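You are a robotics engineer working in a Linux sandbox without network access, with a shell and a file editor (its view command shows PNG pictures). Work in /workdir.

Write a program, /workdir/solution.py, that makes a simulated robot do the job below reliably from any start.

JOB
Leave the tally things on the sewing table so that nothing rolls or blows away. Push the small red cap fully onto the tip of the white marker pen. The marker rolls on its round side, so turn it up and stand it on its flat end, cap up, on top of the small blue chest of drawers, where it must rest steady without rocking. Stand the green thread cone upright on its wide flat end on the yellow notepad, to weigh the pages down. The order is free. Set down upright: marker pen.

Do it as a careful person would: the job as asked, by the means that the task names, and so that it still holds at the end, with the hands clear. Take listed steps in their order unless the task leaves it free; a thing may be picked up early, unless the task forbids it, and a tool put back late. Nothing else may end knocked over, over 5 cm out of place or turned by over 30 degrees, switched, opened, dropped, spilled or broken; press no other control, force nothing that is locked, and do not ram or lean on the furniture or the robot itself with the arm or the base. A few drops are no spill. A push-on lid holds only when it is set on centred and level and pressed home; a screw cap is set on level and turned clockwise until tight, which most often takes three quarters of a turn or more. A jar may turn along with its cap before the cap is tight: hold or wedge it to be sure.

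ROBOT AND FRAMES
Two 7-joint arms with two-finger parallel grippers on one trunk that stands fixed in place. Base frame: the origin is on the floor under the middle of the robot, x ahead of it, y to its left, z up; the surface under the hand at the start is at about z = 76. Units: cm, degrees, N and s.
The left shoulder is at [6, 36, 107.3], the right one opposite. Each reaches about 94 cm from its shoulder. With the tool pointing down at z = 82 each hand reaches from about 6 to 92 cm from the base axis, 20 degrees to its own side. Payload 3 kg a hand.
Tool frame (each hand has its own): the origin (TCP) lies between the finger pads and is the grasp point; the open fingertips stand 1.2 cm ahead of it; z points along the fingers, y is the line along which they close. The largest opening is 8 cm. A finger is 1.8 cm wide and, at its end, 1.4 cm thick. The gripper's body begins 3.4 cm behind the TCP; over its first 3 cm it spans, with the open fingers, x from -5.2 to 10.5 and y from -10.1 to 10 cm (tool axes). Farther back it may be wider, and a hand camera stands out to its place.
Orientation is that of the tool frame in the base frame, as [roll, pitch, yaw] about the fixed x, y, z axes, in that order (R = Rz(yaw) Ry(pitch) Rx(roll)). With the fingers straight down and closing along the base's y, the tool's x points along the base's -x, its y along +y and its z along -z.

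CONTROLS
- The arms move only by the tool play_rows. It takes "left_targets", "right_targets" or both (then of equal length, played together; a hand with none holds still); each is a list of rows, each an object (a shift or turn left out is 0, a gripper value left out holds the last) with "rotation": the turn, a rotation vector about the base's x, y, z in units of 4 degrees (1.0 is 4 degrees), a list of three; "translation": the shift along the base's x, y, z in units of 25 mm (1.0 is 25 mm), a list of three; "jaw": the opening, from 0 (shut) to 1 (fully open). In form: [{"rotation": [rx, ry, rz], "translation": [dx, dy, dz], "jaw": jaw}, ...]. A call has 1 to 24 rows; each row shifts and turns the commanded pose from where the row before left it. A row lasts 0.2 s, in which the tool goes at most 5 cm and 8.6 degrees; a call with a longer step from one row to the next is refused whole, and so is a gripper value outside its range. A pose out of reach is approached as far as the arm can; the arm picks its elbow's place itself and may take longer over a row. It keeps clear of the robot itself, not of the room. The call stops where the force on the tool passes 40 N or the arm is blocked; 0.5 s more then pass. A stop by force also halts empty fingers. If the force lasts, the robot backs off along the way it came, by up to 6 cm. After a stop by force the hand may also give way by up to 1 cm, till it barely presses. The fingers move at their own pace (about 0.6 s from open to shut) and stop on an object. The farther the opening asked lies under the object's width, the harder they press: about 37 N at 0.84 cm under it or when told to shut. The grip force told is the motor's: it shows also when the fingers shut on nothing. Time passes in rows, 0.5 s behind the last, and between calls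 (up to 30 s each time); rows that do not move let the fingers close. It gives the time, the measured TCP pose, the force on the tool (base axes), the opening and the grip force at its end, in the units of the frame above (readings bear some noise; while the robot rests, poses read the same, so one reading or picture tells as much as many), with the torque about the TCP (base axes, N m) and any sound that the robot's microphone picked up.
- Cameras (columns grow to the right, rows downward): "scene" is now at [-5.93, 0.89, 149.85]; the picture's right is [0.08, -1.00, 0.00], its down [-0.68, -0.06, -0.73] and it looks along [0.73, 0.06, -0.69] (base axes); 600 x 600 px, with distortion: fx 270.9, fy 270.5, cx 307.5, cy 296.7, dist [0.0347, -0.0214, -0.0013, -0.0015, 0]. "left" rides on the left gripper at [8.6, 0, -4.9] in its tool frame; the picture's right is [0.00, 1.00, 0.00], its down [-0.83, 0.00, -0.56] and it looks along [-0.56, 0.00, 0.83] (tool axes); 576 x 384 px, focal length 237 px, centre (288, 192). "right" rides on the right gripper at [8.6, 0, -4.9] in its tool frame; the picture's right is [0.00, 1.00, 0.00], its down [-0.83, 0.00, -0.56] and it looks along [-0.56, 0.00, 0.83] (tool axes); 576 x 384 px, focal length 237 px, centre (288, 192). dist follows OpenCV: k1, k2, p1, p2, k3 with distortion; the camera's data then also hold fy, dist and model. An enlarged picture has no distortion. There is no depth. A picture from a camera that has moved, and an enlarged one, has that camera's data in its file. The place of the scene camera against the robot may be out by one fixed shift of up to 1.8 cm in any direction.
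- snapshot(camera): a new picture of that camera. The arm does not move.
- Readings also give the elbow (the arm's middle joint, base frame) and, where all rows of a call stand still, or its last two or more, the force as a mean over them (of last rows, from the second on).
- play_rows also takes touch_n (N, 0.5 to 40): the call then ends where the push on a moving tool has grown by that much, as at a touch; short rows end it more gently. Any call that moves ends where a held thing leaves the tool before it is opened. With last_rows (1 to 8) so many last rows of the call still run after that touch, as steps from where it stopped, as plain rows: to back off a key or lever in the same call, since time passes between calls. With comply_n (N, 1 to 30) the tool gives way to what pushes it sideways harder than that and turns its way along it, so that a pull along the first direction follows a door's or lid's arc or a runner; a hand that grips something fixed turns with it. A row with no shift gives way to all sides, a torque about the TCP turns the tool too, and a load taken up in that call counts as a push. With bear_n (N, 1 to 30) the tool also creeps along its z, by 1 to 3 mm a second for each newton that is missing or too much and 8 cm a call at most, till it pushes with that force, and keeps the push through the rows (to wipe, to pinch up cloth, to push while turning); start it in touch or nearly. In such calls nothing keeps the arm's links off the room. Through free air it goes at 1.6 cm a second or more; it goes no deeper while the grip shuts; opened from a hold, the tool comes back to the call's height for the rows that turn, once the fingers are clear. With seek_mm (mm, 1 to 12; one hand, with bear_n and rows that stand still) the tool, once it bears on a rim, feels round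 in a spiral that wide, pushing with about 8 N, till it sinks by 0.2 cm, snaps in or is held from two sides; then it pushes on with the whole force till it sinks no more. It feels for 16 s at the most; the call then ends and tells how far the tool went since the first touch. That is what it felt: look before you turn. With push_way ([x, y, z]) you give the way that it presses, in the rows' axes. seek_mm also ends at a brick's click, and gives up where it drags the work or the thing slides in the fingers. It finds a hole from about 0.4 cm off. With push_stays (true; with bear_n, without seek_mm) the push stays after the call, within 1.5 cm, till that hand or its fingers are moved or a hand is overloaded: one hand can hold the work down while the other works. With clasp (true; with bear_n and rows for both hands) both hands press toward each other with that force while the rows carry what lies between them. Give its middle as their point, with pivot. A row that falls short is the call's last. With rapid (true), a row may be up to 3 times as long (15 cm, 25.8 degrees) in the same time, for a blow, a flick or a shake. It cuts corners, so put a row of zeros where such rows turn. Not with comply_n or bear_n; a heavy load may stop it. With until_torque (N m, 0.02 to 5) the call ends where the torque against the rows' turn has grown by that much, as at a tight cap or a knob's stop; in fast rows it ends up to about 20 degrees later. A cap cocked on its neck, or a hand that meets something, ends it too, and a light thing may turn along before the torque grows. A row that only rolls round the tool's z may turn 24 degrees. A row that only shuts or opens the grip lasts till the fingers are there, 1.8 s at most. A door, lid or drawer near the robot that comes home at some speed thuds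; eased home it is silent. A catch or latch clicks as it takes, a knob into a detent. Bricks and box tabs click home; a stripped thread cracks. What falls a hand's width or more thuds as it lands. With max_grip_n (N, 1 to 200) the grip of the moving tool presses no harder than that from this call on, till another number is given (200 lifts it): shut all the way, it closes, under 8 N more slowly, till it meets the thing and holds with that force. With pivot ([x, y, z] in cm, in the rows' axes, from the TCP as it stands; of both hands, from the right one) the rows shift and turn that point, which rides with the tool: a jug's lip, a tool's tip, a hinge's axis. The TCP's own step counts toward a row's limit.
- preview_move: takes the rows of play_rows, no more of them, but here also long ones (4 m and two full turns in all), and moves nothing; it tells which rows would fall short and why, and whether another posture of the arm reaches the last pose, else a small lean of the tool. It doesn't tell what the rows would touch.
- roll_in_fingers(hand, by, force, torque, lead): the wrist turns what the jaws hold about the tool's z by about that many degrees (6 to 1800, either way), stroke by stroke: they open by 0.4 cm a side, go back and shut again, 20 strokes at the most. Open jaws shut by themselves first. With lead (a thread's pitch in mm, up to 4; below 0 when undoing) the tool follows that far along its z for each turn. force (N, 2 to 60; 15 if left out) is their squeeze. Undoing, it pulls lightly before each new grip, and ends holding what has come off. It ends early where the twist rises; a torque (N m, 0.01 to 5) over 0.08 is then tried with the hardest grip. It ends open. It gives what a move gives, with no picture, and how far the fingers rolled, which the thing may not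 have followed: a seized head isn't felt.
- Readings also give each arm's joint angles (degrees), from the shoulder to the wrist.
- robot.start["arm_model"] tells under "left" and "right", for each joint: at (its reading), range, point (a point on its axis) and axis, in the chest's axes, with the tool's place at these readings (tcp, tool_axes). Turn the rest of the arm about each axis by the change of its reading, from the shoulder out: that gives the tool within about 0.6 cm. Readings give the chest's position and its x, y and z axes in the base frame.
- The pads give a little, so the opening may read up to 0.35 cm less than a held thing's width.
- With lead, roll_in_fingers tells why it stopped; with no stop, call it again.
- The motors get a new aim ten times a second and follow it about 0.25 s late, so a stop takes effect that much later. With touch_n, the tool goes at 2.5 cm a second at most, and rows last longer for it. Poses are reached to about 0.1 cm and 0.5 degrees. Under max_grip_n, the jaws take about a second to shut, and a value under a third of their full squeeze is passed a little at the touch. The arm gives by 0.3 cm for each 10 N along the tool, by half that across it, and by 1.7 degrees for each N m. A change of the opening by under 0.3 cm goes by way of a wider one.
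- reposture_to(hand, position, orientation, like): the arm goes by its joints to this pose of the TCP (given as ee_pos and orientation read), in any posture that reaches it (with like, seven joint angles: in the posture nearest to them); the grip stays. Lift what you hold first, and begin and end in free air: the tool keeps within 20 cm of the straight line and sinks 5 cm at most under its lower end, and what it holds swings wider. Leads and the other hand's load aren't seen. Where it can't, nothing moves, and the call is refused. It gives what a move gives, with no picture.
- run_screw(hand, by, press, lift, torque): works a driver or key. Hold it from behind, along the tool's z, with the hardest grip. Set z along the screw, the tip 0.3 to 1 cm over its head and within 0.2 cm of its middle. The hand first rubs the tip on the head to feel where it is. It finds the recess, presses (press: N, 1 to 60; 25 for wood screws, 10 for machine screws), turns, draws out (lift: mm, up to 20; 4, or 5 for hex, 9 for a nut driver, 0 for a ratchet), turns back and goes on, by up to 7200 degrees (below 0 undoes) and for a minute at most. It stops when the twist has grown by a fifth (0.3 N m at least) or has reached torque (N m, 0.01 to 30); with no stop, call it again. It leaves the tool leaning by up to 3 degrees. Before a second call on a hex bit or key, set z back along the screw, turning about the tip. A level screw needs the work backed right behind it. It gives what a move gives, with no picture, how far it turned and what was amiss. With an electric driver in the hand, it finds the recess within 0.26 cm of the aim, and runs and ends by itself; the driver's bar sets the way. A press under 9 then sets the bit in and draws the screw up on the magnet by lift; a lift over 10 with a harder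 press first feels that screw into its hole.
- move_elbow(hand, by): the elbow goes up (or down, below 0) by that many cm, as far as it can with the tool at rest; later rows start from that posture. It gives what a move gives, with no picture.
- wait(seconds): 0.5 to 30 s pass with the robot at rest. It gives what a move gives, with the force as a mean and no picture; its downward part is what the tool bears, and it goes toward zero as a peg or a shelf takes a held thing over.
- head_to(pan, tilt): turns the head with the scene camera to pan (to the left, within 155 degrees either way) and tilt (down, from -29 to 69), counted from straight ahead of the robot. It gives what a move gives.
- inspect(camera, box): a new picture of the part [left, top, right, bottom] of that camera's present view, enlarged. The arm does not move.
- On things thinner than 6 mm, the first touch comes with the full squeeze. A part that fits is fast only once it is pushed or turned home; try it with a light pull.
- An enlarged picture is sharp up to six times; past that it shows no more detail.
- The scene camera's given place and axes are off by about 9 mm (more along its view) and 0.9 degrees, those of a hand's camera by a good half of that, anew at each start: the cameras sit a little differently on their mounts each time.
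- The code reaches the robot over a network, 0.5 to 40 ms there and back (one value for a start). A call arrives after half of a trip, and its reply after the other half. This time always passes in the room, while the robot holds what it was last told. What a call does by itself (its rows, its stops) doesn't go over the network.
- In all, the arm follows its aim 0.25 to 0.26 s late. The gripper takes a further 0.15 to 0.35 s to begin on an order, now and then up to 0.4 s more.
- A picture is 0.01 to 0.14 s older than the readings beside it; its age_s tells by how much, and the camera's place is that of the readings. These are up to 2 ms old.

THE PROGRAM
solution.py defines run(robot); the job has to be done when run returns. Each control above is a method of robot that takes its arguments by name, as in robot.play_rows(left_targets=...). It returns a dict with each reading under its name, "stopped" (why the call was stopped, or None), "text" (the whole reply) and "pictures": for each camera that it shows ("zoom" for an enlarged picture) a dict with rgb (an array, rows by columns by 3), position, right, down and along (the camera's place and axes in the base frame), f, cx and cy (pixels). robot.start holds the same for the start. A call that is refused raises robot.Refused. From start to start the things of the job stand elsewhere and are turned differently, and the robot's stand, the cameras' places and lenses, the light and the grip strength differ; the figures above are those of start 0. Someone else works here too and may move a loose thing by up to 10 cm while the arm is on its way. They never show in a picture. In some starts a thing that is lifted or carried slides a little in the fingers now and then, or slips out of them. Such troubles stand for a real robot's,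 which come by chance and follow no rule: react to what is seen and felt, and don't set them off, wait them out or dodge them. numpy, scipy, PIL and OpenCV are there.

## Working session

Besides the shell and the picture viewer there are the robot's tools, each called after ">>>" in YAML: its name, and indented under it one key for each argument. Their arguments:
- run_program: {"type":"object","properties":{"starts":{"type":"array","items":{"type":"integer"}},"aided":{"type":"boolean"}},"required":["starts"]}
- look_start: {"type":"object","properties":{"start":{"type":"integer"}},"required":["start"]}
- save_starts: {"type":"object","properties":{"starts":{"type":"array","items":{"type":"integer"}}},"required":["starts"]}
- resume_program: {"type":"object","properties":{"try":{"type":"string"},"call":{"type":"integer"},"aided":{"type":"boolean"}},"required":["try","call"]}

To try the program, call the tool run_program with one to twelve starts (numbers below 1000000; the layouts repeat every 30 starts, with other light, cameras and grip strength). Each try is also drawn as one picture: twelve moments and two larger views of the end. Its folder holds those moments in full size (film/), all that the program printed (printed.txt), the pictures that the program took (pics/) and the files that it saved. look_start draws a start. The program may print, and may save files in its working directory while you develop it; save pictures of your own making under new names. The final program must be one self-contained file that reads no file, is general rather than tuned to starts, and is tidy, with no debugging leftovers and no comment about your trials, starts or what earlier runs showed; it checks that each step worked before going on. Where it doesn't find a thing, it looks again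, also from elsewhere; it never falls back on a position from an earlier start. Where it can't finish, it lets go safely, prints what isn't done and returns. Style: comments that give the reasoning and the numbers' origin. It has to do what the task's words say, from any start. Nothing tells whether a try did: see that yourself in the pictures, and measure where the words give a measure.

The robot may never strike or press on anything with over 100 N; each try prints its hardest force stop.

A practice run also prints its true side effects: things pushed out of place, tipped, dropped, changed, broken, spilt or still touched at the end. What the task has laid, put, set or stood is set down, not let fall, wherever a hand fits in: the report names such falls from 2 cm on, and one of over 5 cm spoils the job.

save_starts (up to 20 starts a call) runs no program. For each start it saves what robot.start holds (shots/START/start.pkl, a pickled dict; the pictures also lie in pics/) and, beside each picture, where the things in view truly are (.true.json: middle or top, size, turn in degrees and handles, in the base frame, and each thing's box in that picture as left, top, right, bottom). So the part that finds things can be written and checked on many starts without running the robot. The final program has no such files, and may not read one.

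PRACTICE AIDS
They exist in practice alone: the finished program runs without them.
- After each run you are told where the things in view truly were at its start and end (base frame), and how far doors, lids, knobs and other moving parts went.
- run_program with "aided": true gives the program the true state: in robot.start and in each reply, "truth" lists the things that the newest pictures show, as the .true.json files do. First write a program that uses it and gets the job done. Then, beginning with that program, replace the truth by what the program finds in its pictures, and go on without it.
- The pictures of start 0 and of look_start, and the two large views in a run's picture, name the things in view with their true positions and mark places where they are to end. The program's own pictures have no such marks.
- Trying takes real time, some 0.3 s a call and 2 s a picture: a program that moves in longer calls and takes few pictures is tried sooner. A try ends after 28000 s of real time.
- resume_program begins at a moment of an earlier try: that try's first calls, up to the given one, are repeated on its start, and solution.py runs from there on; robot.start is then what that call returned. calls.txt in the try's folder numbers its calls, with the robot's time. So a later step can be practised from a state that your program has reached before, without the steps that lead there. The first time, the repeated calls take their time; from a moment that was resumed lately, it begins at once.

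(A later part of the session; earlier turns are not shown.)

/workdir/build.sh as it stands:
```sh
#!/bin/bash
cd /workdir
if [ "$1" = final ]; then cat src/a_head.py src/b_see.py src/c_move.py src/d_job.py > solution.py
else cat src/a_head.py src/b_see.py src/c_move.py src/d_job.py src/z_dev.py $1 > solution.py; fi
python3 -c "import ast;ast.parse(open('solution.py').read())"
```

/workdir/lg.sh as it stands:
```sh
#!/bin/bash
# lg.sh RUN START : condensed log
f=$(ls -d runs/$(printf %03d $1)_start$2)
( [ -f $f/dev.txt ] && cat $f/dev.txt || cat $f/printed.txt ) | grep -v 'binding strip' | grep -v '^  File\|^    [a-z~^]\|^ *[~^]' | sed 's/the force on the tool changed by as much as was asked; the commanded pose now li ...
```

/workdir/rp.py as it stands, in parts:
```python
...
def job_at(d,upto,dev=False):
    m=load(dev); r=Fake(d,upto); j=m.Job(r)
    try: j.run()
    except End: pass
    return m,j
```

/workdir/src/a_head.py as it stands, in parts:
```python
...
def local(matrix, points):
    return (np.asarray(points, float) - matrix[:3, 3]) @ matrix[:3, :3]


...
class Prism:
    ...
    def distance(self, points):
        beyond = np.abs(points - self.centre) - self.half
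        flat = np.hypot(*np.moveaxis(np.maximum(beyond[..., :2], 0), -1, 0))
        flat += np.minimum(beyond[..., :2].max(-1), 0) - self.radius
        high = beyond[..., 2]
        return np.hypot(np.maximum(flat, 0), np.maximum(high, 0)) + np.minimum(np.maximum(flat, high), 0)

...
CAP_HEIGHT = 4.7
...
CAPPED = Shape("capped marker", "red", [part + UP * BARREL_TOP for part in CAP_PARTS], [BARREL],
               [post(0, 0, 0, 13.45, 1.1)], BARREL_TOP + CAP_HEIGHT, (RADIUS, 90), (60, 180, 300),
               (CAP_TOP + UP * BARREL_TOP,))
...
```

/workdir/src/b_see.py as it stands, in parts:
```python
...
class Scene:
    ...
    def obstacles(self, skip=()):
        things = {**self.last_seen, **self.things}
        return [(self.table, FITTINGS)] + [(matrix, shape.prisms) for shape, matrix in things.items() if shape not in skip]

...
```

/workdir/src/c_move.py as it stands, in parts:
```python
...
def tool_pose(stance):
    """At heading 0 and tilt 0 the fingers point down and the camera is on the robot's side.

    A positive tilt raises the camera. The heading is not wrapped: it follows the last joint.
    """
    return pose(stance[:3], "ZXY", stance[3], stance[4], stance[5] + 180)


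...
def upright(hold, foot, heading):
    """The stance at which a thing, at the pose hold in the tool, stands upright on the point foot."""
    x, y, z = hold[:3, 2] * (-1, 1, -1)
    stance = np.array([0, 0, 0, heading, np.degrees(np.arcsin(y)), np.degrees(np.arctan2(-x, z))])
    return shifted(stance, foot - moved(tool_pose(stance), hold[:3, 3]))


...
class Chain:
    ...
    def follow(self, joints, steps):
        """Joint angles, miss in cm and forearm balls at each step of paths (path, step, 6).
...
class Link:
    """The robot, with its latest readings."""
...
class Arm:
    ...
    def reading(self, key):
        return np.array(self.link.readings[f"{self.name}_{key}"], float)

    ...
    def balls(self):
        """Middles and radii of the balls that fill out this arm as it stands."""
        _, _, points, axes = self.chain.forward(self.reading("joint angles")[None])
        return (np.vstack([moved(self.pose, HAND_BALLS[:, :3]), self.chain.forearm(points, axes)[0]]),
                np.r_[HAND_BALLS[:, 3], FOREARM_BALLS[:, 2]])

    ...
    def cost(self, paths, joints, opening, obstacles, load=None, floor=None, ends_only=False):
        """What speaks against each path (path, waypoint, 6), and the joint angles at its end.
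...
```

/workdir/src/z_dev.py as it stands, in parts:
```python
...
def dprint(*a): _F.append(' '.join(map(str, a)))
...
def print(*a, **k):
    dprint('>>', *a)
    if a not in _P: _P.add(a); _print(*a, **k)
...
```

```bash
cd /workdir && ./lg.sh 21 5 190 | sed -n 30,75p; echo; ./lg.sh 21 29 170 | sed -n 1,36p
```

```text
 #44 check_hold 0.1s marker pen along 5.30 off [0.06 0.03 0.67] ang 85.2 0.7 clipy -0.13 open 1.67 [ 0. -0.01 -0.08] tilt 90.2/91 at [61.5, 25.5, 79.4]
#44 take 5.3s 
>> Setback: the left hand cannot bring the marker pen to its place.
 #45 check_hold 0.1s marker pen along 5.29 off [0.06 0.01 0.67] ang 85.0 0.9 clipy -0.16 open 1.67 [ 0.01 -0.02 -0.08] tilt 90.0/91 at [61.5, 25.5, 79.4]
 #47 STOP stopped in row 9 (left hand): TOUCH []
 #51 look 0.6s left chest [-0.03 0.07] | cap [-0.13 -0.07 0.05] | notep [ 1.15 -0.4] | green [0.14 0.11] | marke [0.03 0.02]L
 #51 give_up_load 0.6s 
#51 recover 1.1s 
 #51 plan 1.2s left marker pen [(58, -5)]
 #52 travel 0.0s left #0 [61.47 25.16 91. 57.73 0. -5. ] q [ 15 15 -3 125 -6 38 75] t=89.8
 #53 look 0.3s left chest [-0.03 0.07] | cap [-0.13 -0.07 0.05] | notep [ 1.15 -0.4] | green [0.14 0.11] | marke [0.03 0.02]L
 #54 focus 0.5s marker pen True [ 0.06 -0.05] tilt 90.0/90 at [61.6, 25.4, 76.9]
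 #54 plan 1.1s left marker pen [(57, -5)]
 #55 travel 0.1s left #0 [61.49 25.09 84.45 57.41 0. -5. ] q [ 15 23 -3 125 -7 30 76] t=93.3
 #56 focus 0.4s marker pen True [-0. -0. 0.] tilt 90.0/90 at [61.6, 25.4, 76.9]
 #58 focus 0.4s marker pen True [0. 0.03] tilt 90.0/90 at [61.6, 25.4, 76.9]
 #62 check_hold 0.1s marker pen along 5.81 off [0.06 0.01 0.64] ang 84.8 0.1 clipy -0.07 open 1.66 [ 0.04 0.01 -0.02] tilt 89.8/90 at [61.7, 25.4, 79.3]
#62 take 4.2s 
 #69 travel 0.2s left #0 [ 68.37 26.47 84.31 105. 0.05 84.77] q [-34 50 29 107 77 66 30] t=111.1
 #70 check_hold 0.1s marker pen along 5.80 off [0.06 0. 0.65] ang 84.5 0.1 clipy -0.07 open 1.66 [ 0.03 -0.11 -0.03] tilt 0.1/1 at [68.5, 25.8, 84.6]
 #71 look 0.3s left chest [-0.03 0.07] | cap [-0.13 -0.07 0.05] | notep [ 1.15 -0.4] | green [0.14 0.11]
 #72 SLIP marker pen by [-1.98 -0.02 0.18] z [68.5, 25.9, 82.2] tilt 0 open 1.66 F 24.0 t=113.0
 #73 STOP stopped in row 3 (left hand): TOUCH []
 #77 look 0.3s left chest [ 0.15 -0.35] | cap [-0.13 -0.07 0.05] | notep [ 1.15 -0.4] | green [0.14 0.11] | marke [ 0.03 -0.15]
 #78 focus 0.4s marker pen True [ 0.02 -0.07] tilt 0.0/0 at [68.5, 26.0, 82.1]
#78 set_down 1.6s 
 #78 plan 5.4s left cap [(120, 45), (120, 60), (120, 45), (105, 60), (105, 45), (105, 45)]
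 #79 travel 0.1s left #0 [ 55.39 19.19 91. 120. 0. 45. ] q [-20 9 37 140 94 25 48] t=128.1
 #80 look 0.3s left chest [ 0.15 -0.35] | cap [-0.13 -0.07 0.05] | notep [ 1.15 -0.4] | green [0.14 0.11] | marke [ 0.02 -0.07]
 #81 focus 1.1s cap True [0.12 0.01 0.05] tilt 0.0/0 at [58.0, 14.8, 78.3]
 #81 plan 3.3s left cap [(120, 45), (120, 60), (120, 45), (105, 60), (135, 45), (135, 45)]
 #82 travel 0.0s left #0 [ 55.64 19.27 83.45 120. 0. 45. ] q [-18 23 34 134 105 21 30] t=134.5
 #83 focus 1.0s cap True [ 0.12 -0.09 0.05] tilt 0.0/0 at [58.0, 14.8, 78.3]
 #85 focus 1.1s cap True [0.1 0.01 0.05] tilt 0.0/0 at [58.0, 14.8, 78.3]
 #89 check_hold 0.7s cap along 2.61 off [0.01 0.02 0.01] ang 45.0 0.0 clipy 0.54 open 1.71 [ 0.03 -0.05 -0.02] tilt 0.1/0 at [58.1, 14.8, 80.8]
#89 take 13.1s 
#96 travel 1.1s left #0 [ 68.53 25.95 92.86 120. 0. 44.97] q [-21 22 27 120 66 30 66] t=153.7
#97 travel 0.0s left #0 [ 67.7 27.4 92.86 120. 0. 44.97] q [-24 21 29 122 65 30 65] t=154.7
#98 look 0.3s left chest [ 0.15 -0.35] | notep [ 1.15 -0.4] | green [0.14 0.11] | marke [ 0.02 -0.07]
#99 check_hold 0.9s cap along 2.55 off [0.02 0.02 0.02] ang 45.1 0.1 clipy 0.48 open 1.7 [ 0.08 -0.09 0.1 ] tilt 0.3/0 at [67.7, 27.3, 92.6]
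#99 focus 0.4s marker pen True [ 0.06 -0.09] tilt 0.0/0 at [68.5, 26.0, 82.1]
 #101 STOP stopped in row 13 (left hand): TOUCH []
#104 slip_on 0.1s True pen [68.5, 26.0, 82.1] 1 cap [68.5, 25.8, 88.6]
 #105 STOP None ['heard: snap']
#105 press_home 0.0s 
#107 check_hold 1.1s capped marker along 11.34 off [0.01 0.01 0.01] ang 45.4 0.1 clipy 0.45 open 1.65 [ 0.07 -0.09 0.06] tilt 0.5/1 at [68.4, 25.9, 83.5]

#2 look 2.9s left chest [0.33 0.03] | cap [ 0.04 -0.02 0.05] | marke [-0.05 -0.03]L
#2 look 0.7s right chest [0.33 0.03] | cap [ 0.04 -0.02 0.05] | marke [-0.05 -0.03]L | green [0.43 0.19] | notep [ 0.22 -0.49]
 #2 plan 2.6s right green cone [(-75, 60), (-60, 60), (-90, 60), (-45, 60), (-60, 45), (-45, 45)]
 #3 MOVED green thread cone [57.0, -36.2, 82.0] 29.0 -> [58.3, -36.1, 82.0] 29.0 tilt 0 t=14.4
 #3 travel 0.2s right #0 [ 59. -41.86 91. -75. 0. 60. ] q [-16 32 -6 104 46 91 32] t=14.4
 #4 look 0.5s right chest [0.33 0.03] | cap [ 0.04 -0.02 0.05] | marke [-0.05 -0.03]L | green [-0.41 -0.16] | notep [ 0.22 -0.49]
 #5 MOVED green thread cone [58.4, -36.0, 82.0] 29.0 -> [66.6, -35.0, 82.0] 30.0 tilt 0 t=None
 #5 focus 0.4s green cone False n/a
 #6 travel 0.1s right #0 [ 56.95 -35.68 103. -24.5 0. 15. ] q [ 1 4 -2 118 6 73 20] t=18.5
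 #7 look 0.5s right chest [0.33 0.03] | cap [ 0.04 -0.02 0.05] | marke [-0.05 -0.03]L | notep [ 0.22 -0.49] | green [0.57 0.26]
 #7 peer 0.7s 
 #7 plan 2.5s right green cone [(-90, 60), (-75, 60), (-105, 60), (-75, 45), (-120, 60), (-90, 45)]
 #8 travel 0.2s right #0 [ 67.17 -40.81 91. -90. 0. 60. ] q [-17 37 -4 98 57 83 42] t=24.7
 #9 look 0.6s right chest [0.33 0.03] | cap [ 0.04 -0.02 0.05] | marke [-0.05 -0.03]L | notep [ 0.22 -0.49] | green [ 0.09 -0.08]
 #10 focus 0.4s green cone True [ 0.14 -0.09] tilt 0.0/0 at [66.6, -35.0, 82.0]
 #10 plan 2.7s right green cone [(-90, 60), (-105, 60), (-75, 60), (-120, 60), (-90, 45), (-75, 45)]
 #11 travel 0.0s right #0 [ 66.89 -41.26 88.94 -90.19 0.05 60. ] q [-17 38 -4 98 57 82 40] t=29.6
 #12 focus 0.4s green cone True [-0.06 -0.05] tilt 0.0/0 at [66.6, -35.0, 82.0]
 #14 focus 0.4s green cone True [-0.07 0.06] tilt 0.0/0 at [66.6, -35.0, 82.0]
 #18 check_hold 0.7s green cone along 9.12 off [-0.12 0.02 -0.22] ang 60.2 0.2 clipy 1.00 open 5.01 [-0.01 0.06 -0.08] tilt 0.4/0 at [66.5, -34.9, 85.8]
#18 take 12.3s 
 #23 SLIP green cone by [-3.68 0.61 2.29] z [88.9, -33.0, 82.8] tilt 0 open 5.01 F 0.1 t=46.4
 #24 SLIP green cone by [-0.54 -0.76 -0.75] z [88.9, -33.0, 82.8] tilt 0 open 0.02 F 29.8 t=47.6
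 #24 STOP stopped in row 1 (right hand): the held thing left the tool; the commanded pose is now the measured one []
>> Setback: the green cone is no longer in the fingers.
 #28 look 0.8s right chest [0.33 0.03] | cap [ 0.04 -0.02 0.05] | marke [-0.05 -0.03]L | notep [ 0.22 -0.49] | green [0.14 0.]
 #28 give_up_load 0.8s 
#28 recover 0.8s 
#29 travel 0.3s right #0 [ 56.8 -20.83 109.1 -0.1 0.] q [ 17 -4 0 120 0 63 17] t=59.1
#30 look 0.8s right chest [0.33 0.03] | cap [ 0.04 -0.02 0.05] | marke [-0.05 -0.03]L | notep [ 0.22 -0.49] | green [1.16 0.49]
 #30 plan 3.9s left marker pen [(35, -18), (35, -12), (35, -12), (35, -18), (35, -12), (35, -5)]
 #31 travel 0.1s left #0 [ 60.32 24.81 91. 34.58 0. -18. ] q [ 14 12 -2 133 -31 26 74] t=66.0
 #32 look 0.3s left chest [0.33 0.03] | cap [ 0.04 -0.02 0.05] | marke [-0.05 -0.03]L | notep [ 0.22 -0.49] | green [1.16 0.49]
 #33 focus 0.4s marker pen True [-0.08 -0.05] tilt 90.0/90 at [61.9, 25.9, 76.9]
 #33 plan 3.6s left marker pen [(35, -18), (35, -12), (35, -18), (35, -12), (35, -12), (23, -18)]
 #34 travel 0.0s left #0 [ 60.29 24.79 84.28 34.68 0. -18. ] q [ 16 21 -5 132 -38 18 81] t=71.9
```

```bash
cd /workdir && cat > src/x_drop.py <<'EOF'

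# fault injection: lose the capped marker once, at some stage of its way
_call2 = Link.call
_I = {'k': 0, 'done': False}
def _icall(self, name, **k):
    r = _call2(self, name, **k)
    for arm in _S.get('arms', []):
        if arm.load is CAPPED and name == 'play_rows' and not _I['done']:
            _I['k'] += 1
            want = 2 + int(abs(self.robot.start['left_ee_pos'][0]) * 100) % 7
            if _I['k'] >= want:
                _I['done'] = True
                dprint('INJECT at', _I['k'], arm.aim); _print('INJECT at', _I['k'], arm.aim)
                _call2(self, 'play_rows', **{arm.name + '_targets': [{'jaw': 0.3}, {}]})
                r = _call2(self, 'play_rows', **{arm.name + '_targets': [{'jaw': 0}, {}]})
    return r
Link.call = _icall
EOF
./build.sh src/x_drop.py
```

```text
(no output)
```

>>> run_program:
  starts: [0,1,2,4]
  aided: true

```text
start 0: the program ran to its end; ended at 341 s after 197 calls; force stops 0; side effects: none; picture: runs/022_start0/film.png
truly, at the start (base frame, cm): marker pen middle [61.9, 25.9, 76.9], turned 124.0 degrees; small parts chest middle [79.3, 28.1, 82.1], turned -99.0 degrees; green thread cone middle [54.9, -26.2, 82.0], turned -90.0 degrees; tally pad middle [77.0, -28.2, 76.4], turned 179.0 degrees; red thread cone middle [73.5, -9.0, 89.0], turned 180.0 degrees; marker cap middle [58.0, 14.8, 78.3], turned 180.0 degrees; upper parts drawer middle [79.2, 27.3, 83.7], slid to 0.0 (shut 0.0, open 11.0); lower parts drawer middle [79.2, 27.3, 77.9], slid to 0.0 (shut 0.0, open 11.0); handwheel middle [88.3, 14.5, 96.2], turned to 0.0 degrees (shut 0.0, open 360.0); stitch length dial middle [96.5, 20.6, 92.8], turned to -15.0 degrees (shut -105.0, open 105.0)
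truly, at the end (base frame, cm): marker pen middle [79.5, 28.1, 94.3], turned 0.0 degrees; small parts chest middle [79.3, 28.1, 82.1], turned -99.0 degrees; green thread cone middle [77.5, -27.7, 82.8], turned -150.0 degrees; tally pad middle [77.0, -28.2, 76.4], turned 179.0 degrees; marker cap middle [79.4, 28.1, 99.3], turned 101.0 degrees; red thread cone middle [73.5, -9.0, 89.0], turned 180.0 degrees; upper parts drawer middle [79.2, 27.3, 83.7], slid to 0.0 (shut 0.0, open 11.0); spare presser foot middle [75.8, 26.6, 78.1], turned -99.0 degrees; lower parts drawer middle [79.2, 27.3, 77.9], slid to 0.0 (shut 0.0, open 11.0); handwheel middle [88.3, 14.5, 96.2], turned to 0.0 degrees (shut 0.0, open 360.0)
truly, parts that move: upper parts drawer slides from 0 (shut) to 110 (open) mm: 0 at the start, 0 to 0 on the way, 0 at the end; lower parts drawer slides from 0 (shut) to 110 (open) mm: 0 at the start, 0 to 0 on the way, 0 at the end; handwheel turns from 0 (shut) to 360 (open) degrees: 0 at the start, 0 to 0 on the way, 0 at the end; stitch length dial turns from -105 (shut) to 105 (open) degrees: -15 at the start, -15 to -15 on the way, -15 at the end; reverse lever turns from 0 (shut) to 25 (open) degrees: -0 at the start, -0 to -0 on the way, -0 at the end; power switch turns from -40 (shut) to 40 (open) degrees: 40 at the start, 40 to 40 on the way, 40 at the end; speed dial turns from -90 (shut) to 90 (open) degrees: 0 at the start, 0 to 0 on the way, 0 at the end; counter reset button slides from 0 (shut) to 3 (open) mm: -0 at the start, -0 to -0 on the way, -0 at the end
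Setback: the marker pen has been moved.
Setback: the marker pen is out of sight, and a search needs empty hands.
INJECT at 5 [64.47 23.49 91.24 16.57  0.13  0.45]
Setback: the capped marker is no longer in the fingers.
Done.
#36 MOVED marker pen [61.9, 25.9, 76.9] 124.0 -> [60.4, 23.3, 76.9] -73.0 tilt 90 t=68.3
#101 MOVED marker pen [58.7, 28.2, 82.6] 26.0 -> [58.3, 27.4, 82.1] 29.0 tilt 3 t=185.4
#162 SLIP capped marker by [-0.06 -0.    7.88] z [64.4, 23.5, 82.1] tilt 0 open 2.41 F 0.1 t=284.1

start 1: the program ran to its end; ended at 254 s after 153 calls; force stops 0; side effects: none; picture: runs/022_start1/film.png
truly, at the start (base frame, cm): marker pen middle [61.9, 30.9, 76.9], turned 124.0 degrees; small parts chest middle [78.5, 12.6, 82.1], turned 126.0 degrees; green thread cone middle [55.0, -27.3, 82.0], turned -87.0 degrees; tally pad middle [81.7, -22.1, 76.4], turned -177.0 degrees; marker cap middle [58.0, 19.8, 78.3], turned 180.0 degrees; handwheel middle [88.3, 19.5, 96.2], turned to 0.0 degrees (shut 0.0, open 360.0); upper parts drawer middle [78.1, 13.2, 83.7], slid to 0.0 (shut 0.0, open 11.0); red thread cone middle [73.5, -4.0, 89.0], turned 180.0 degrees; lower parts drawer middle [78.1, 13.2, 77.9], slid to 0.0 (shut 0.0, open 11.0); bobbin winder latch middle [93.3, 16.9, 102.0], turned to -35.0 degrees (shut -35.0, open 10.0); stitch length dial middle [96.5, 25.6, 92.8], turned to -15.0 degrees (shut -105.0, open 105.0); reverse lever middle [96.3, 26.0, 86.8], turned to -0.0 degrees (shut 0.0, open 25.0)
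truly, at the end (base frame, cm): marker pen middle [79.0, 12.4, 94.3], turned 49.0 degrees; small parts chest middle [78.5, 12.6, 82.1], turned 126.0 degrees; green thread cone middle [81.8, -21.2, 82.8], turned -147.0 degrees; tally pad middle [81.7, -22.1, 76.4], turned -177.0 degrees; marker cap middle [78.9, 12.6, 99.3], turned 17.0 degrees; handwheel middle [88.3, 19.5, 96.2], turned to 0.0 degrees (shut 0.0, open 360.0); upper parts drawer middle [78.1, 13.2, 83.7], slid to 0.0 (shut 0.0, open 11.0); bobbin winder latch middle [93.3, 16.9, 102.0], turned to -35.0 degrees (shut -35.0, open 10.0); red thread cone middle [73.5, -4.0, 89.0], turned 180.0 degrees; lower parts drawer middle [78.1, 13.2, 77.9], slid to 0.0 (shut 0.0, open 11.0); stitch length dial middle [96.5, 25.6, 92.8], turned to -15.0 degrees (shut -105.0, open 105.0); bobbin winder spindle middle [96.5, 17.4, 101.4], turned to 0.0 degrees (shut 0.0, open 360.0); reverse lever middle [96.3, 26.0, 86.8], turned to -0.0 degrees (shut 0.0, open 25.0)
truly, parts that move: handwheel turns from 0 (shut) to 360 (open) degrees: 0 at the start, 0 to 0 on the way, 0 at the end; upper parts drawer slides from 0 (shut) to 110 (open) mm: 0 at the start, 0 to 0 on the way, 0 at the end; lower parts drawer slides from 0 (shut) to 110 (open) mm: 0 at the start, 0 to 0 on the way, 0 at the end; bobbin winder latch turns from -35 (shut) to 10 (open) degrees: -35 at the start, -35 to -35 on the way, -35 at the end; stitch length dial turns from -105 (shut) to 105 (open) degrees: -15 at the start, -15 to -15 on the way, -15 at the end; reverse lever turns from 0 (shut) to 25 (open) degrees: -0 at the start, -0 to -0 on the way, -0 at the end; bobbin winder spindle turns from 0 (shut) to 360 (open) degrees: 0 at the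 start, 0 to 0 on the way, 0 at the end; power switch turns from -40 (shut) to 40 (open) degrees: 40 at the start, 40 to 40 on the way, 40 at the end
INJECT at 3 [ 65.9   31.58  89.65 -45.02  -0.1  -11.6 ]
Setback: the capped marker does not stand where it was set down.
Done.
#92 SLIP capped marker by [ 0.52 -0.01  2.46] z [68.3, 27.8, 82.1] tilt 0 open 2.43 F 0.0 t=160.6
#94 SLIP capped marker by [ 0.32  0.04 -0.11] z [69.6, 25.8, 83.4] tilt 3 open 1.64 F 21.4 t=163.1
#99 SLIP capped marker by [ 0.92  0.11 -0.25] z [74.1, 18.6, 94.4] tilt 10 open 1.64 F 21.5 t=168.6
#107 MOVED marker pen [80.0, 12.3, 94.3] -94.0 -> [76.4, 13.1, 89.1] -104.0 tilt 90 t=180.4

start 2: the program ran to its end; ended at 396 s after 198 calls; force stops 0; side effects: none; picture: runs/022_start2/film.png
truly, at the start (base frame, cm): marker pen middle [66.9, 25.9, 76.9], turned 124.0 degrees; small parts chest middle [83.1, 5.2, 82.1], turned -179.0 degrees; green thread cone middle [62.7, -40.8, 82.0], turned -163.0 degrees; tally pad middle [94.3, -33.2, 76.4], turned -175.0 degrees; marker cap middle [63.0, 14.8, 78.3], turned 180.0 degrees; red thread cone middle [78.5, -9.0, 89.0], turned 180.0 degrees; upper parts drawer middle [82.4, 5.2, 83.7], slid to 0.0 (shut 0.0, open 11.0)
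truly, at the end (base frame, cm): marker pen middle [83.1, 5.0, 94.3], turned 175.0 degrees; small parts chest middle [83.1, 5.2, 82.1], turned -179.0 degrees; green thread cone middle [93.9, -32.3, 82.8], turned 123.0 degrees; tally pad middle [94.3, -33.2, 76.4], turned -175.0 degrees; marker cap middle [83.0, 4.9, 99.3], turned 141.0 degrees; red thread cone middle [78.5, -9.0, 89.0], turned 180.0 degrees
truly, parts that move: upper parts drawer slides from 0 (shut) to 110 (open) mm: 0 at the start, 0 to 0 on the way, 0 at the end; lower parts drawer slides from 0 (shut) to 110 (open) mm: 0 at the start, 0 to 0 on the way, 0 at the end; handwheel turns from 0 (shut) to 360 (open) degrees: 0 at the start, 0 to 0 on the way, 0 at the end; reverse lever turns from 0 (shut) to 25 (open) degrees: -0 at the start, -0 to -0 on the way, -0 at the end; stitch length dial turns from -105 (shut) to 105 (open) degrees: -15 at the start, -15 to -15 on the way, -15 at the end; bobbin winder latch turns from -35 (shut) to 10 (open) degrees: -35 at the start, -35 to -35 on the way, -35 at the end; speed dial turns from -90 (shut) to 90 (open) degrees: 0 at the start, 0 to 0 on the way, 0 at the end; bobbin winder spindle turns from 0 (shut) to 360 (open) degrees: 0 at the start, 0 to 0 on the way, 0 at the end
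Setback: there is no free way for the left hand.
INJECT at 6 [ 77.42  18.63  95.61 -30.1   -0.15 -11.95]
Setback: the capped marker is no longer in the fingers.
Done.
#77 SLIP cap by [0.25 0.01 1.38] z [71.0, 13.5, 88.2] tilt 1 open 1.64 F 35.5 t=140.4
#134 SLIP capped marker by [ 6.14 -1.71 11.72] z [73.4, 19.0, 81.2] tilt 41 open 2.45 F 0.0 t=290.4
#135 SLIP capped marker by [ 1.13 -1.75  4.16] z [72.3, 17.6, 76.9] tilt 90 open 0.0 F 25.7 t=291.7
#156 SLIP capped marker by [0.73 5.18 6.8 ] z [73.1, 23.1, 76.9] tilt 90 open 0.0 F 27.8 t=330.1

start 4: the program ran to its end; ended at 245 s after 139 calls; force stops 0; side effects: none; picture: runs/022_start4/film.png
truly, at the start (base frame, cm): marker pen middle [61.8, 30.9, 76.9], turned 124.0 degrees; small parts chest middle [81.9, 20.8, 82.1], turned -95.0 degrees; green thread cone middle [56.0, -16.7, 82.0], turned 17.0 degrees; tally pad middle [75.3, -28.9, 76.4], turned 5.0 degrees; marker cap middle [58.0, 19.8, 78.3], turned -180.0 degrees; red thread cone middle [73.5, -4.0, 89.0], turned -180.0 degrees; handwheel middle [88.3, 19.5, 96.2], turned to 0.0 degrees (shut 0.0, open 360.0); upper parts drawer middle [81.8, 20.1, 83.7], slid to 0.0 (shut 0.0, open 11.0); lower parts drawer middle [81.8, 20.1, 77.9], slid to 0.0 (shut 0.0, open 11.0); bobbin winder latch middle [93.3, 16.9, 102.0], turned to -35.0 degrees (shut -35.0, open 10.0); stitch length dial middle [96.5, 25.7, 92.8], turned to -15.0 degrees (shut -105.0, open 105.0); reverse lever middle [96.2, 26.1, 86.8], turned to -0.0 degrees (shut 0.0, open 25.0)
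truly, at the end (base frame, cm): marker pen middle [82.0, 20.9, 94.3], turned -111.0 degrees; small parts chest middle [81.9, 20.8, 82.1], turned -95.0 degrees; green thread cone middle [75.3, -29.9, 82.8], turned -28.0 degrees; tally pad middle [75.3, -28.9, 76.4], turned 5.0 degrees; marker cap middle [82.2, 20.8, 99.3], turned -122.0 degrees; red thread cone middle [73.5, -4.0, 89.0], turned -180.0 degrees; handwheel middle [88.3, 19.5, 96.2], turned to 0.0 degrees (shut 0.0, open 360.0); upper parts drawer middle [81.8, 20.1, 83.7], slid to 0.0 (shut 0.0, open 11.0); bobbin winder latch middle [93.3, 16.9, 102.0], turned to -35.0 degrees (shut -35.0, open 10.0); lower parts drawer middle [81.8, 20.1, 77.9], slid to 0.0 (shut 0.0, open 11.0); stitch length dial middle [96.5, 25.7, 92.8], turned to -15.0 degrees (shut -105.0, open 105.0)
truly, parts that move: handwheel turns from 0 (shut) to 360 (open) degrees: 0 at the start, 0 to 0 on the way, 0 at the end; upper parts drawer slides from 0 (shut) to 110 (open) mm: 0 at the start, 0 to 0 on the way, 0 at the end; lower parts drawer slides from 0 (shut) to 110 (open) mm: 0 at the start, 0 to 0 on the way, 0 at the end; bobbin winder latch turns from -35 (shut) to 10 (open) degrees: -35 at the start, -35 to -35 on the way, -35 at the end; stitch length dial turns from -105 (shut) to 105 (open) degrees: -15 at the start, -15 to -15 on the way, -15 at the end; reverse lever turns from 0 (shut) to 25 (open) degrees: -0 at the start, -0 to -0 on the way, -0 at the end; power switch turns from -40 (shut) to 40 (open) degrees: 40 at the start, 40 to 40 on the way, 40 at the end; speed dial turns from -90 (shut) to 90 (open) degrees: 0 at the start, 0 to 0 on the way, 0 at the end
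INJECT at 8 [ 65.24  25.51 100.51 -96.17  -0.02  29.98]
Setback: the capped marker is no longer in the fingers.
Done.
#97 SLIP capped marker by [-7.19 -0.03 12.59] z [68.1, 25.1, 82.1] tilt 0 open 2.47 F 0.0 t=169.2
```

```bash
cd /workdir && ./build.sh; ./lg.sh 22 0 190 | sed -n '/#7[0-9] /,/#13[0-9] /p' | head -70
```

```text
 #71 look 0.3s left chest [0.1 0.03] | cap [-0.2 0.14 0.05] | notep [0.28 0.6] | green [-0.13 -0.01] | marke [ 0.19 -0.46]
 #72 focus 0.4s marker pen True [ 0.04 -0.15] tilt 0.0/0 at [58.8, 28.2, 82.1]
#72 set_down 1.7s 
 #72 plan 5.5s left cap [(-30, 0), (-165, 30), (15, -12), (-15, 15), (-45, 0), (-165, 15)]
 #74 travel 0.3s left #0 [ 57.96 14.88 91. -30. 0.] q [ -2 17 24 124 -10 41 -1] t=128.2
 #75 look 0.4s left chest [0.1 0.03] | cap [-0.2 0.14 0.05] | notep [0.28 0.6] | green [-0.13 -0.01] | marke [ 0.04 -0.15]
 #76 focus 1.2s cap True [0. 0.12 0.05] tilt 0.0/0 at [58.0, 14.8, 78.3]
 #76 plan 5.7s left cap [(45, 0), (-135, 30), (-120, 15), (30, -12), (-135, 15), (-150, 30)]
 #77 travel 0.1s left #0 [57.89 14.78 91. 45. 0.] q [ 9 16 13 124 -5 41 70] t=138.6
 #78 look 0.2s left chest [0.1 0.03] | cap [0. 0.12 0.05] | notep [0.28 0.6] | green [-0.13 -0.01] | marke [ 0.04 -0.15]
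 #79 focus 0.8s cap True [ 0.06 -0.03 0.05] tilt 0.0/0 at [58.0, 14.8, 78.3]
 #79 plan 6.4s left cap [(60, 0), (60, 15), (-75, 15), (-120, 15), (75, 15), (-90, 15)]
 #80 travel 0.0s left #0 [58.05 14.94 91. 60. 0.] q [ 11 16 11 124 -4 41 84] t=147.4
 #81 look 0.3s left chest [0.1 0.03] | cap [ 0.06 -0.03 0.05] | notep [0.28 0.6] | green [-0.13 -0.01] | marke [ 0.04 -0.15]
 #82 focus 1.0s cap True [-0.01 -0.06 0.05] tilt 0.0/0 at [58.0, 14.8, 78.3]
 #82 plan 6.6s left cap [(60, 0), (60, 15), (-75, 15), (-120, 15), (75, 15), (-90, 15)]
 #83 travel 0.1s left #0 [58.17 15.16 85.54 59.8 0.1 0.3 ] q [ 9 22 12 125 -8 34 87] t=156.7
 #84 focus 1.2s cap True [-0. -0.05 0.05] tilt 0.0/0 at [58.0, 14.8, 78.3]
 #86 focus 1.2s cap True [-0.03 -0.09 0.05] tilt 0.0/0 at [58.0, 14.8, 78.3]
 #90 check_hold 0.8s cap along 2.37 off [-0.22 -0.] ang -0.3 0.1 clipy -0.59 open 1.7 [-0.01 -0.02 -0.01] tilt 0.2/0 at [58.1, 14.8, 80.9]
#90 take 31.9s 
#94 travel 0.1s left #0 [58.73 27.86 92.62 60. 0.14 -0.3 ] q [ 0 10 9 130 -3 40 71] t=172.7
#95 travel 0.0s left #0 [58.76 27.62 92.44 60.3 0. -0.4 ] q [ 0 10 9 130 -3 40 71] t=173.4
#96 look 0.3s left chest [0.1 0.03] | notep [0.28 0.6] | green [-0.13 -0.01] | marke [ 0.04 -0.15]
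#97 check_hold 0.8s cap along 2.38 off [-0.25 -0.01] ang -0.3 0.2 clipy -0.60 open 1.69 [ 0.02 -0.04 0.01] tilt 0.2/0 at [58.9, 27.7, 92.4]
#97 focus 0.5s marker pen True [-0.04 -0.12] tilt 0.0/0 at [58.8, 28.2, 82.1]
 #99 STOP stopped in row 14 (left hand): TOUCH []
 #101 MOVED marker pen [58.7, 28.2, 82.6] 26.0 -> [58.3, 27.4, 82.1] 29.0 tilt 3 t=185.4
 #101 STOP stopped in row 23 (left hand): TOUCH []
#102 slip_on 0.1s False pen [58.2, 27.2, 82.1] 0 cap [58.7, 27.8, 92.6]
#103 travel 0.0s left #0 [58.62 27.87 92.63 60. 0.19 -0.27] q [ 1 9 8 130 -3 40 71] t=188.6
#104 travel 0.0s left #0 [58.62 27.87 92.63 60. 0.19 -0.27] q [ 1 9 8 130 -3 40 71] t=189.3
#105 look 0.3s left chest [0.1 0.03] | notep [0.28 0.6] | green [-0.13 -0.01] | marke [0.56 0.88]
#106 check_hold 0.8s cap along 2.38 off [-0.26 -0.02] ang -0.3 0.2 clipy -0.60 open 1.62 [0.07 0. 0.02] tilt 0.2/0 at [58.7, 27.9, 92.6]
#106 focus 0.5s marker pen False n/a
>> Setback: the marker pen is out of sight, and a search needs empty hands.
 #107 check_hold 0.8s cap along 2.39 off [-0.26 -0.02] ang -0.2 0.2 clipy -0.61 open 1.62 [0.07 0.01 0.01] tilt 0.2/0 at [58.7, 27.9, 92.6]
 #113 travel 0.1s left #0 [64.61 9.57 80.89 30. 0.22 -0.24] q [ 13 38 12 106 -13 38 62] t=198.8
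 #114 check_hold 0.7s cap along 2.41 off [-0.26 -0.02] ang -0.2 0.2 clipy -0.60 open 1.62 [-0.01 -0.08 -0. ] tilt 0.3/0 at [64.7, 9.7, 80.9]
 #115 look 0.0s left chest [0.1 0.03] | notep [0.28 0.6] | green [-0.13 -0.01]
 #117 STOP stopped in row 15 (left hand): TOUCH []
 #121 look 0.1s left chest [0.1 0.03] | notep [0.28 0.6] | green [-0.13 -0.01] | cap [0.41 0.08 0.05]
 #122 focus 1.1s cap True [0.24 0.09 0.05] tilt 0.0/0 at [64.6, 9.6, 78.3]
 #122 set_down 2.7s 
#122 recover 3.5s 
 #123 travel 0.1s left #0 [ 57.72 27.61 103. 24.5 0. 15. ] q [ -7 6 14 115 7 72 28] t=213.3
 #125 look 0.6s left chest [0.1 0.03] | notep [0.28 0.6] | green [-0.13 -0.01] | cap [0.24 0.09 0.05] | marke [-0.02 -0.09]
#125 peer 0.7s 
 #125 plan 6.7s left cap [(15, 0), (30, 0), (15, -12), (0, -12), (30, -12), (-165, 15)]
 #126 travel 0.1s left #0 [64.67 9.69 91. 15. 0.] q [ 10 28 16 105 -10 48 45] t=223.0
 #127 look 0.3s left chest [0.1 0.03] | notep [0.28 0.6] | green [-0.13 -0.01] | cap [0.24 0.09 0.05] | marke [-0.02 -0.09]
 #128 focus 1.0s cap True [0.1 0.09 0.05] tilt 0.0/0 at [64.6, 9.6, 78.3]
 #128 plan 5.7s left cap [(45, 0), (30, 0), (30, -12), (45, 15), (60, 15), (60, 0)]
 #129 travel 0.1s left #0 [64.62 9.54 91. 45. 0.] q [ 13 28 13 106 -8 48 74] t=232.2
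 #130 look 0.3s left chest [0.1 0.03] | notep [0.28 0.6] | green [-0.13 -0.01] | cap [0.1 0.09 0.05] | marke [-0.02 -0.09]
```

```bash
cd /workdir && ./lg.sh 22 1 190 | sed -n '/press_home/,/#11[0-9] /p' | head -30; echo; ./lg.sh 22 2 190 | sed -n '/#7[0-9] /,/#12[0-9] /p' | head -50
```

```text
#86 press_home 0.0s 
#88 check_hold 1.0s capped marker along 11.14 off [-0.34 -0.01 0.07] ang -11.7 0.1 clipy 0.19 open 1.65 [ 0.02 0.03 -0.03] tilt 0.2/1 at [66.1, 31.3, 83.7]
#90 check_hold 0.8s capped marker along 11.14 off [-0.34 -0.01 0.07] ang -11.7 0.2 clipy 0.19 open 1.65 [ 0.07 -0.01 0.02] tilt 0.3/1 at [66.0, 31.2, 84.5]
INJECT at 3 [ 65.9 31.58 89.65 -45.02 -0.1 -11.6 ]
 #92 SLIP capped marker by [ 0.52 -0.01 2.46] z [68.3, 27.8, 82.1] tilt 0 open 2.43 F 0.0 t=160.6
 #94 SLIP capped marker by [ 0.32 0.04 -0.11] z [69.6, 25.8, 83.4] tilt 3 open 1.64 F 21.4 t=163.1
 #99 SLIP capped marker by [ 0.92 0.11 -0.25] z [74.1, 18.6, 94.4] tilt 10 open 1.64 F 21.5 t=168.6
 #101 travel 0.2s left #0 [ 78.59 12.63 101.84 -15. 0.16 -11.71] q [ 2 38 22 77 -17 56 12] t=170.7
 #102 check_hold 1.0s capped marker along 13.43 off [-1. 0.06 0.73] ang -36.3 0.1 clipy 0.18 open 1.64 [-1.01 0.14 0.34] tilt 24.7/10 at [77.9, 13.0, 94.4]
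 #103 look 0.7s left chest [ 0.42 -0.06] | notep [0.04 1.06] | green [-0.01 -0.04]
 #106 STOP stopped in row 16 (left hand): TOUCH []
 #107 MOVED marker pen [80.0, 12.3, 94.3] -94.0 -> [76.4, 13.1, 89.1] -104.0 tilt 90 t=180.4
 #107 MOVED marker cap [78.9, 12.4, 99.2] -126.0 -> [71.5, 14.2, 89.2] -104.0 tilt 90 t=180.4
 #112 look 3.6s left chest [ 0.42 -0.06] | notep [0.04 1.06] | green [-0.01 -0.04] | cappe [ 23.07 -28.37 -12.2 ]L

 #73 check_hold 0.7s cap along 2.40 off [ 0.17 0.01 -0.04] ang -11.9 -0.3 clipy -0.46 open 1.68 [-0.05 0.07 0.03] tilt 0.4/0 at [63.1, 14.9, 80.9]
#73 take 14.0s 
 #77 SLIP cap by [0.25 0.01 1.38] z [71.0, 13.5, 88.2] tilt 1 open 1.64 F 35.5 t=140.4
#81 travel 0.2s left #0 [ 75.99 24.19 92.65 -45. -0.29 -11.94] q [-23 40 38 95 -22 44 -25] t=144.6
>> Setback: there is no free way for the left hand.
 #84 check_hold 0.7s cap along 3.90 off [ 0.1 0.01 -0.02] ang -12.4 -0.4 clipy -0.49 open 1.64 [0.01 0.06 0.02] tilt 0.6/1 at [76.1, 24.1, 99.1]
 #90 travel 0.1s left #0 [ 67.84 20.21 82.4 -15. -0.36 -12.4 ] q [ -8 36 22 115 -29 22 19] t=213.6
 #91 check_hold 0.9s cap along 3.88 off [ 0.11 0.02 -0.02] ang -12.4 -0.2 clipy -0.48 open 1.64 [-0.04 0.05 -0. ] tilt 0.2/0 at [68.1, 19.9, 80.8]
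 #92 look 0.1s left chest [ 0.03 -0.16] | notep [-0.38 1.07] | green [ 0.09 -0.01] | marke [ 0.08 -0.08]
 #94 STOP stopped in row 16 (left hand): TOUCH []
 #98 look 0.3s left chest [ 0.03 -0.16] | notep [-0.38 1.07] | green [ 0.09 -0.01] | marke [ 0.08 -0.08] | cap [-0.18 0.25 0.05]
 #99 focus 1.1s cap True [-0.02 0.09 0.05] tilt 0.0/0 at [68.1, 20.0, 78.3]
 #99 set_down 2.9s 
#99 recover 3.6s 
 #99 plan 7.1s left cap [(-15, -12), (0, -12), (-180, 30), (-15, -12), (0, -12), (-180, 30)]
 #100 travel 0.0s left #0 [ 66.5 20.46 91. -15. 0. -12. ] q [-14 23 28 120 -21 29 14] t=234.2
 #101 look 0.4s left chest [ 0.03 -0.16] | notep [-0.38 1.07] | green [ 0.09 -0.01] | marke [ 0.08 -0.08] | cap [-0.02 0.09 0.05]
 #102 focus 1.0s cap True [-0.26 0.13 0.05] tilt 0.0/0 at [68.1, 20.0, 78.3]
 #102 plan 5.1s left cap [(-15, -12), (0, -12), (-180, 30), (-15, -12), (0, -12), (-180, 30)]
 #103 travel 0.0s left #0 [ 66.61 20.5 85.35 -15. 0. -12. ] q [-10 30 23 119 -26 23 18] t=242.2
 #104 focus 1.0s cap True [-0.27 0.09 0.05] tilt 0.0/0 at [68.1, 20.0, 78.3]
 #106 focus 1.1s cap True [-0.38 0.09 0.05] tilt 0.0/0 at [68.1, 20.0, 78.3]
 #110 check_hold 0.7s cap along 2.85 off [ 0.1 -0.01 -0.02] ang -12.2 0.0 clipy -0.41 open 1.65 [-0.57 0.18 0.14] tilt 0.2/1 at [68.2, 20.0, 80.4]
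#110 take 16.4s 
#116 travel 0.2s left #0 [ 75.97 24.28 93.1 -30. 0.01 -12.17] q [-18 36 31 98 -20 40 -9] t=259.6
#117 travel 0.0s left #0 [ 75.97 24.28 93.1 -30. 0.01 -12.17] q [-18 36 31 98 -20 40 -9] t=260.4
#118 look 0.3s left chest [ 0.03 -0.16] | notep [-0.38 1.07] | green [ 0.09 -0.01] | marke [ 0.08 -0.08]
#119 check_hold 0.8s cap along 2.90 off [ 0.05 0.02 -0.01] ang -12.1 -0.1 clipy -0.32 open 1.65 [-0.47 0.28 0.1 ] tilt 0.4/1 at [76.2, 24.1, 92.3]
#119 focus 0.4s marker pen True [-0.04 0.08] tilt 0.0/0 at [75.8, 24.4, 82.1]
 #121 STOP stopped in row 13 (left hand): TOUCH []
```

```bash
cd /workdir && cat rp.py; cat tr.py; sed -n 78,86p runs/022_start2/calls.txt | cut -c1-200
```

```text
"""Replay a logged run against the current sources (as far as the calls agree)."""
import pickle,sys,numpy as np
class End(BaseException): pass
class Fake:
    class Refused(Exception): pass
    def __init__(s,d,upto=None):
        s.start,s.log=pickle.load(open(d+'/log.pkl','rb')); s.i=0; s.upto=upto or len(s.log)
    def __getattr__(s,name):
        def f(**k):
            if s.i>=s.upto: raise End()
            n,kk,r=s.log[s.i]
            if n!=name: print('DIVERGED at',s.i,n,name); raise End()
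            s.i+=1; return r
        return f
def load(dev=False):
    g={'__name__':'sol'}
    import types; m=types.ModuleType('sol'); sys.modules['sol']=m
    exec(compile(''.join(open('src/'+f).read() for f in ['a_head.py','b_see.py','c_move.py','d_job.py']+['z_dev.py']*dev),'solution.py','exec'),m.__dict__)
    return m
def job_at(d,upto,dev=False):
    m=load(dev); r=Fake(d,upto); j=m.Job(r)
    try: j.run()
    except End: pass
    return m,j
"""tr.py RUN START a b : readings and truth per call"""
import sys,pickle,numpy as np
np.set_printoptions(precision=2,suppress=True,linewidth=200)
st,log=pickle.load(open('runs/%03d_start%s/log.pkl'%(int(sys.argv[1]),sys.argv[2]),'rb'))
a,b=int(sys.argv[3]),int(sys.argv[4]); h=sys.argv[5]; names=sys.argv[6:]
for i in range(a,min(b,len(log))+1):
    n,k,r=log[i-1]
    if 'time' not in r: print(i,n,[(t['name'],t['centre'],t['tilt']) for nm in names for t in r.get('truth') or [] if nm in t['name']]); continue
    T={t['name']:t for t in r.get('truth') or []}
    rows=k.get(h+'_targets')
    print(i,n,len(rows) if rows else '',r['time'],r[h+'_ee_pos'],r[h+'_orientation'],'F',r[h+'_force'],'o',r[h+'_opening'],r[h+'_grip_force'],[l for l in r['text'].split('\n') if 'heard' in l or 'stopped' in l or 'left the' in l],[(x,t['centre'],t['tilt']) for nm in names for x,t in T.items() if nm in x])
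78 141.6 s play_rows
79 142.7 s play_rows
80 143.8 s play_rows
81 144.6 s play_rows
82 163.7 s play_rows
83 184.0 s play_rows
84 205.8 s inspect
85 208.2 s play_rows
86 209.3 s play_rows
```

```bash
cd /workdir && cat > /tmp/d1.py <<'EOF'
from rp import *
np.set_printoptions(precision=2,suppress=True,linewidth=200)
m,j=job_at('runs/022_start2',81)
globals().update({k:v for k,v in m.__dict__.items() if not k.startswith('__')})
arm=j.arms[0]
print(arm.aim,arm.stance,arm.reading('joint angles'),arm.chain.limits.T)
x,_,z=(tool_pose(upright(arm.hold,np.zeros(3),0))@arm.mount)[:3,3]
hf=min(x-(1.3+x)*(z+b)/(z-r) for r in (0,CAP_HEIGHT) for b in (2.5,5.5)); print(x,z,hf)
st=np.array([[arm.aim,arm.aim]])
print(arm.cost(st,arm.reading('joint angles'),arm.opening,j.scene.obstacles(),(arm.load,arm.hold)))
c,r=arm.balls()
for (M,ps) in j.scene.obstacles():
    for p in ps: 
        d=p.distance(local(M,c))-r
        print(p.centre,d.min().round(2),d.argmin())
o,orad=arm.other.balls(); print((cdist(c,o)-orad-4-r[:,None]).min())
print(arm.chain.follow(arm.reading('joint angles')[None],st[:,1:])[:2])
EOF
PYTHONPATH=. python3 /tmp/d1.py; python3 tr.py 22 2 79 83 left cap
```

```text
79 play_rows 3 142.7 [73.62, 18.91, 92.67] [-179.6, 11.9, 129.5] F [0.2, -1.5, -0.6] o 1.64 35.8 [] [('marker cap', [73.6, 18.8, 91.1], 0)]
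80 play_rows 3 143.8 [75.5, 22.87, 92.67] [-179.5, 11.8, 133.5] F [-0.8, -0.4, 0.3] o 1.64 36.0 [] [('marker cap', [75.5, 22.7, 91.1], 1)]
81 play_rows 1 144.6 [76.23, 24.02, 92.63] [-179.5, 11.8, 135.0] F [1.2, 0.2, -0.2] o 1.64 36.2 [] [('marker cap', [76.2, 23.9, 91.1], 1)]
82 play_rows 8 163.7 [76.23, 24.13, 96.6] [-179.6, 11.8, 135.0] F [0.5, 0.4, 0.1] o 1.64 36.0 [] [('marker cap', [76.2, 24.0, 95.1], 1)]
83 play_rows 8 184.0 [76.14, 24.24, 100.67] [-179.6, 11.8, 135.0] F [0.5, 0.1, 0.3] o 1.64 35.8 [] [('marker cap', [76.1, 24.1, 99.1], 1)]Traceback (most recent call last):
  File "/tmp/d1.py", line 3, in <module>
    m,j=job_at('runs/022_start2',81)
        ~~~~~~^^^^^^^^^^^^^^^^^^^^^^
  File "/workdir/rp.py", line 21, in job_at
    m=load(dev); r=Fake(d,upto); j=m.Job(r)
  File "/workdir/rp.py", line 18, in load
    exec(compile(''.join(open('src/'+f).read() for f in ['a_head.py','b_see.py','c_move.py','d_job.py']+['z_dev.py']*dev),'solution.py','exec'),m.__dict__)
    ~~~~^^^^^^^^^^^^^^^^^^^^^^^^^^^^^^^^^^^^^^^^^^^^^^^^^^^^^^^^^^^^^^^^^^^^^^^^^^^^^^^^^^^^^^^^^^^^^^^^^^^^^^^^^^^^^^^^^^^^^^^^^^^^^^^^^^^^^^^^^^^^^^^^^^^
  File "solution.py", line 17, in <module>
    import cv2
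ModuleNotFoundError: No module named 'cv2'
```

```bash
cd /workdir && PYTHONPATH=.:$PYTHONPATH python3 /tmp/d1.py
```

```text
[ 75.99  24.19  92.65 -45.    -0.29 -11.94] [ 76.23  24.02  92.63 -45.1   -0.49 -11.8 ] [-23.3  39.9  37.6  95.1 -22.   44.2 -24.7] [[-164.  -99. -164.    6. -164.  -33. -209.]
 [ 164.   99.  164.  174.  164.  179.  119.]]
-8.778720693755913 4.654826555075151 -1689.9680040279247
(array([10.93]), array([[-23.67,  39.31,  37.67,  96.06, -21.99,  43.61, -24.57]]))
(14.5, -4, 26.5) 24.31 9
(np.float64(15.0), np.float64(-4.0), np.float64(50.5)) 28.28 31
(7.5, -4, 3.6) 25.07 9
(7.5, -4, 7.1) 26.25 9
(21.5, -4, 3.6) 25.66 9
(21.5, -4, 9.6) 23.26 9
(np.float64(62.5), np.float64(20.0), np.float64(12.5)) 11.01 10
(np.float64(46.0), np.float64(19.5), np.float64(15.5)) 16.78 10
(np.float64(57.5), np.float64(-3.5), np.float64(3.5)) 38.8 13
(np.float64(0.0), np.float64(0.0), np.float64(6.1)) 9.99 9
(np.float64(0.0), np.float64(0.0), np.float64(4.3)) 14.59 9
(np.float64(0.0), np.float64(0.0), np.float64(0.4)) 43.01 9
(0, 0, 2.5) 53.23 9
(0, 0, 4.0) 52.93 9
(0, 0, 5.25) 52.79 9
(0, 0, 6.0) 53.82 9
(0, 0, 6.1) 7.71 4
39.87290880717123
(array([[[-23.67,  39.31,  37.67,  96.06, -21.99,  43.61, -24.57]]]), array([[0.]]))
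```

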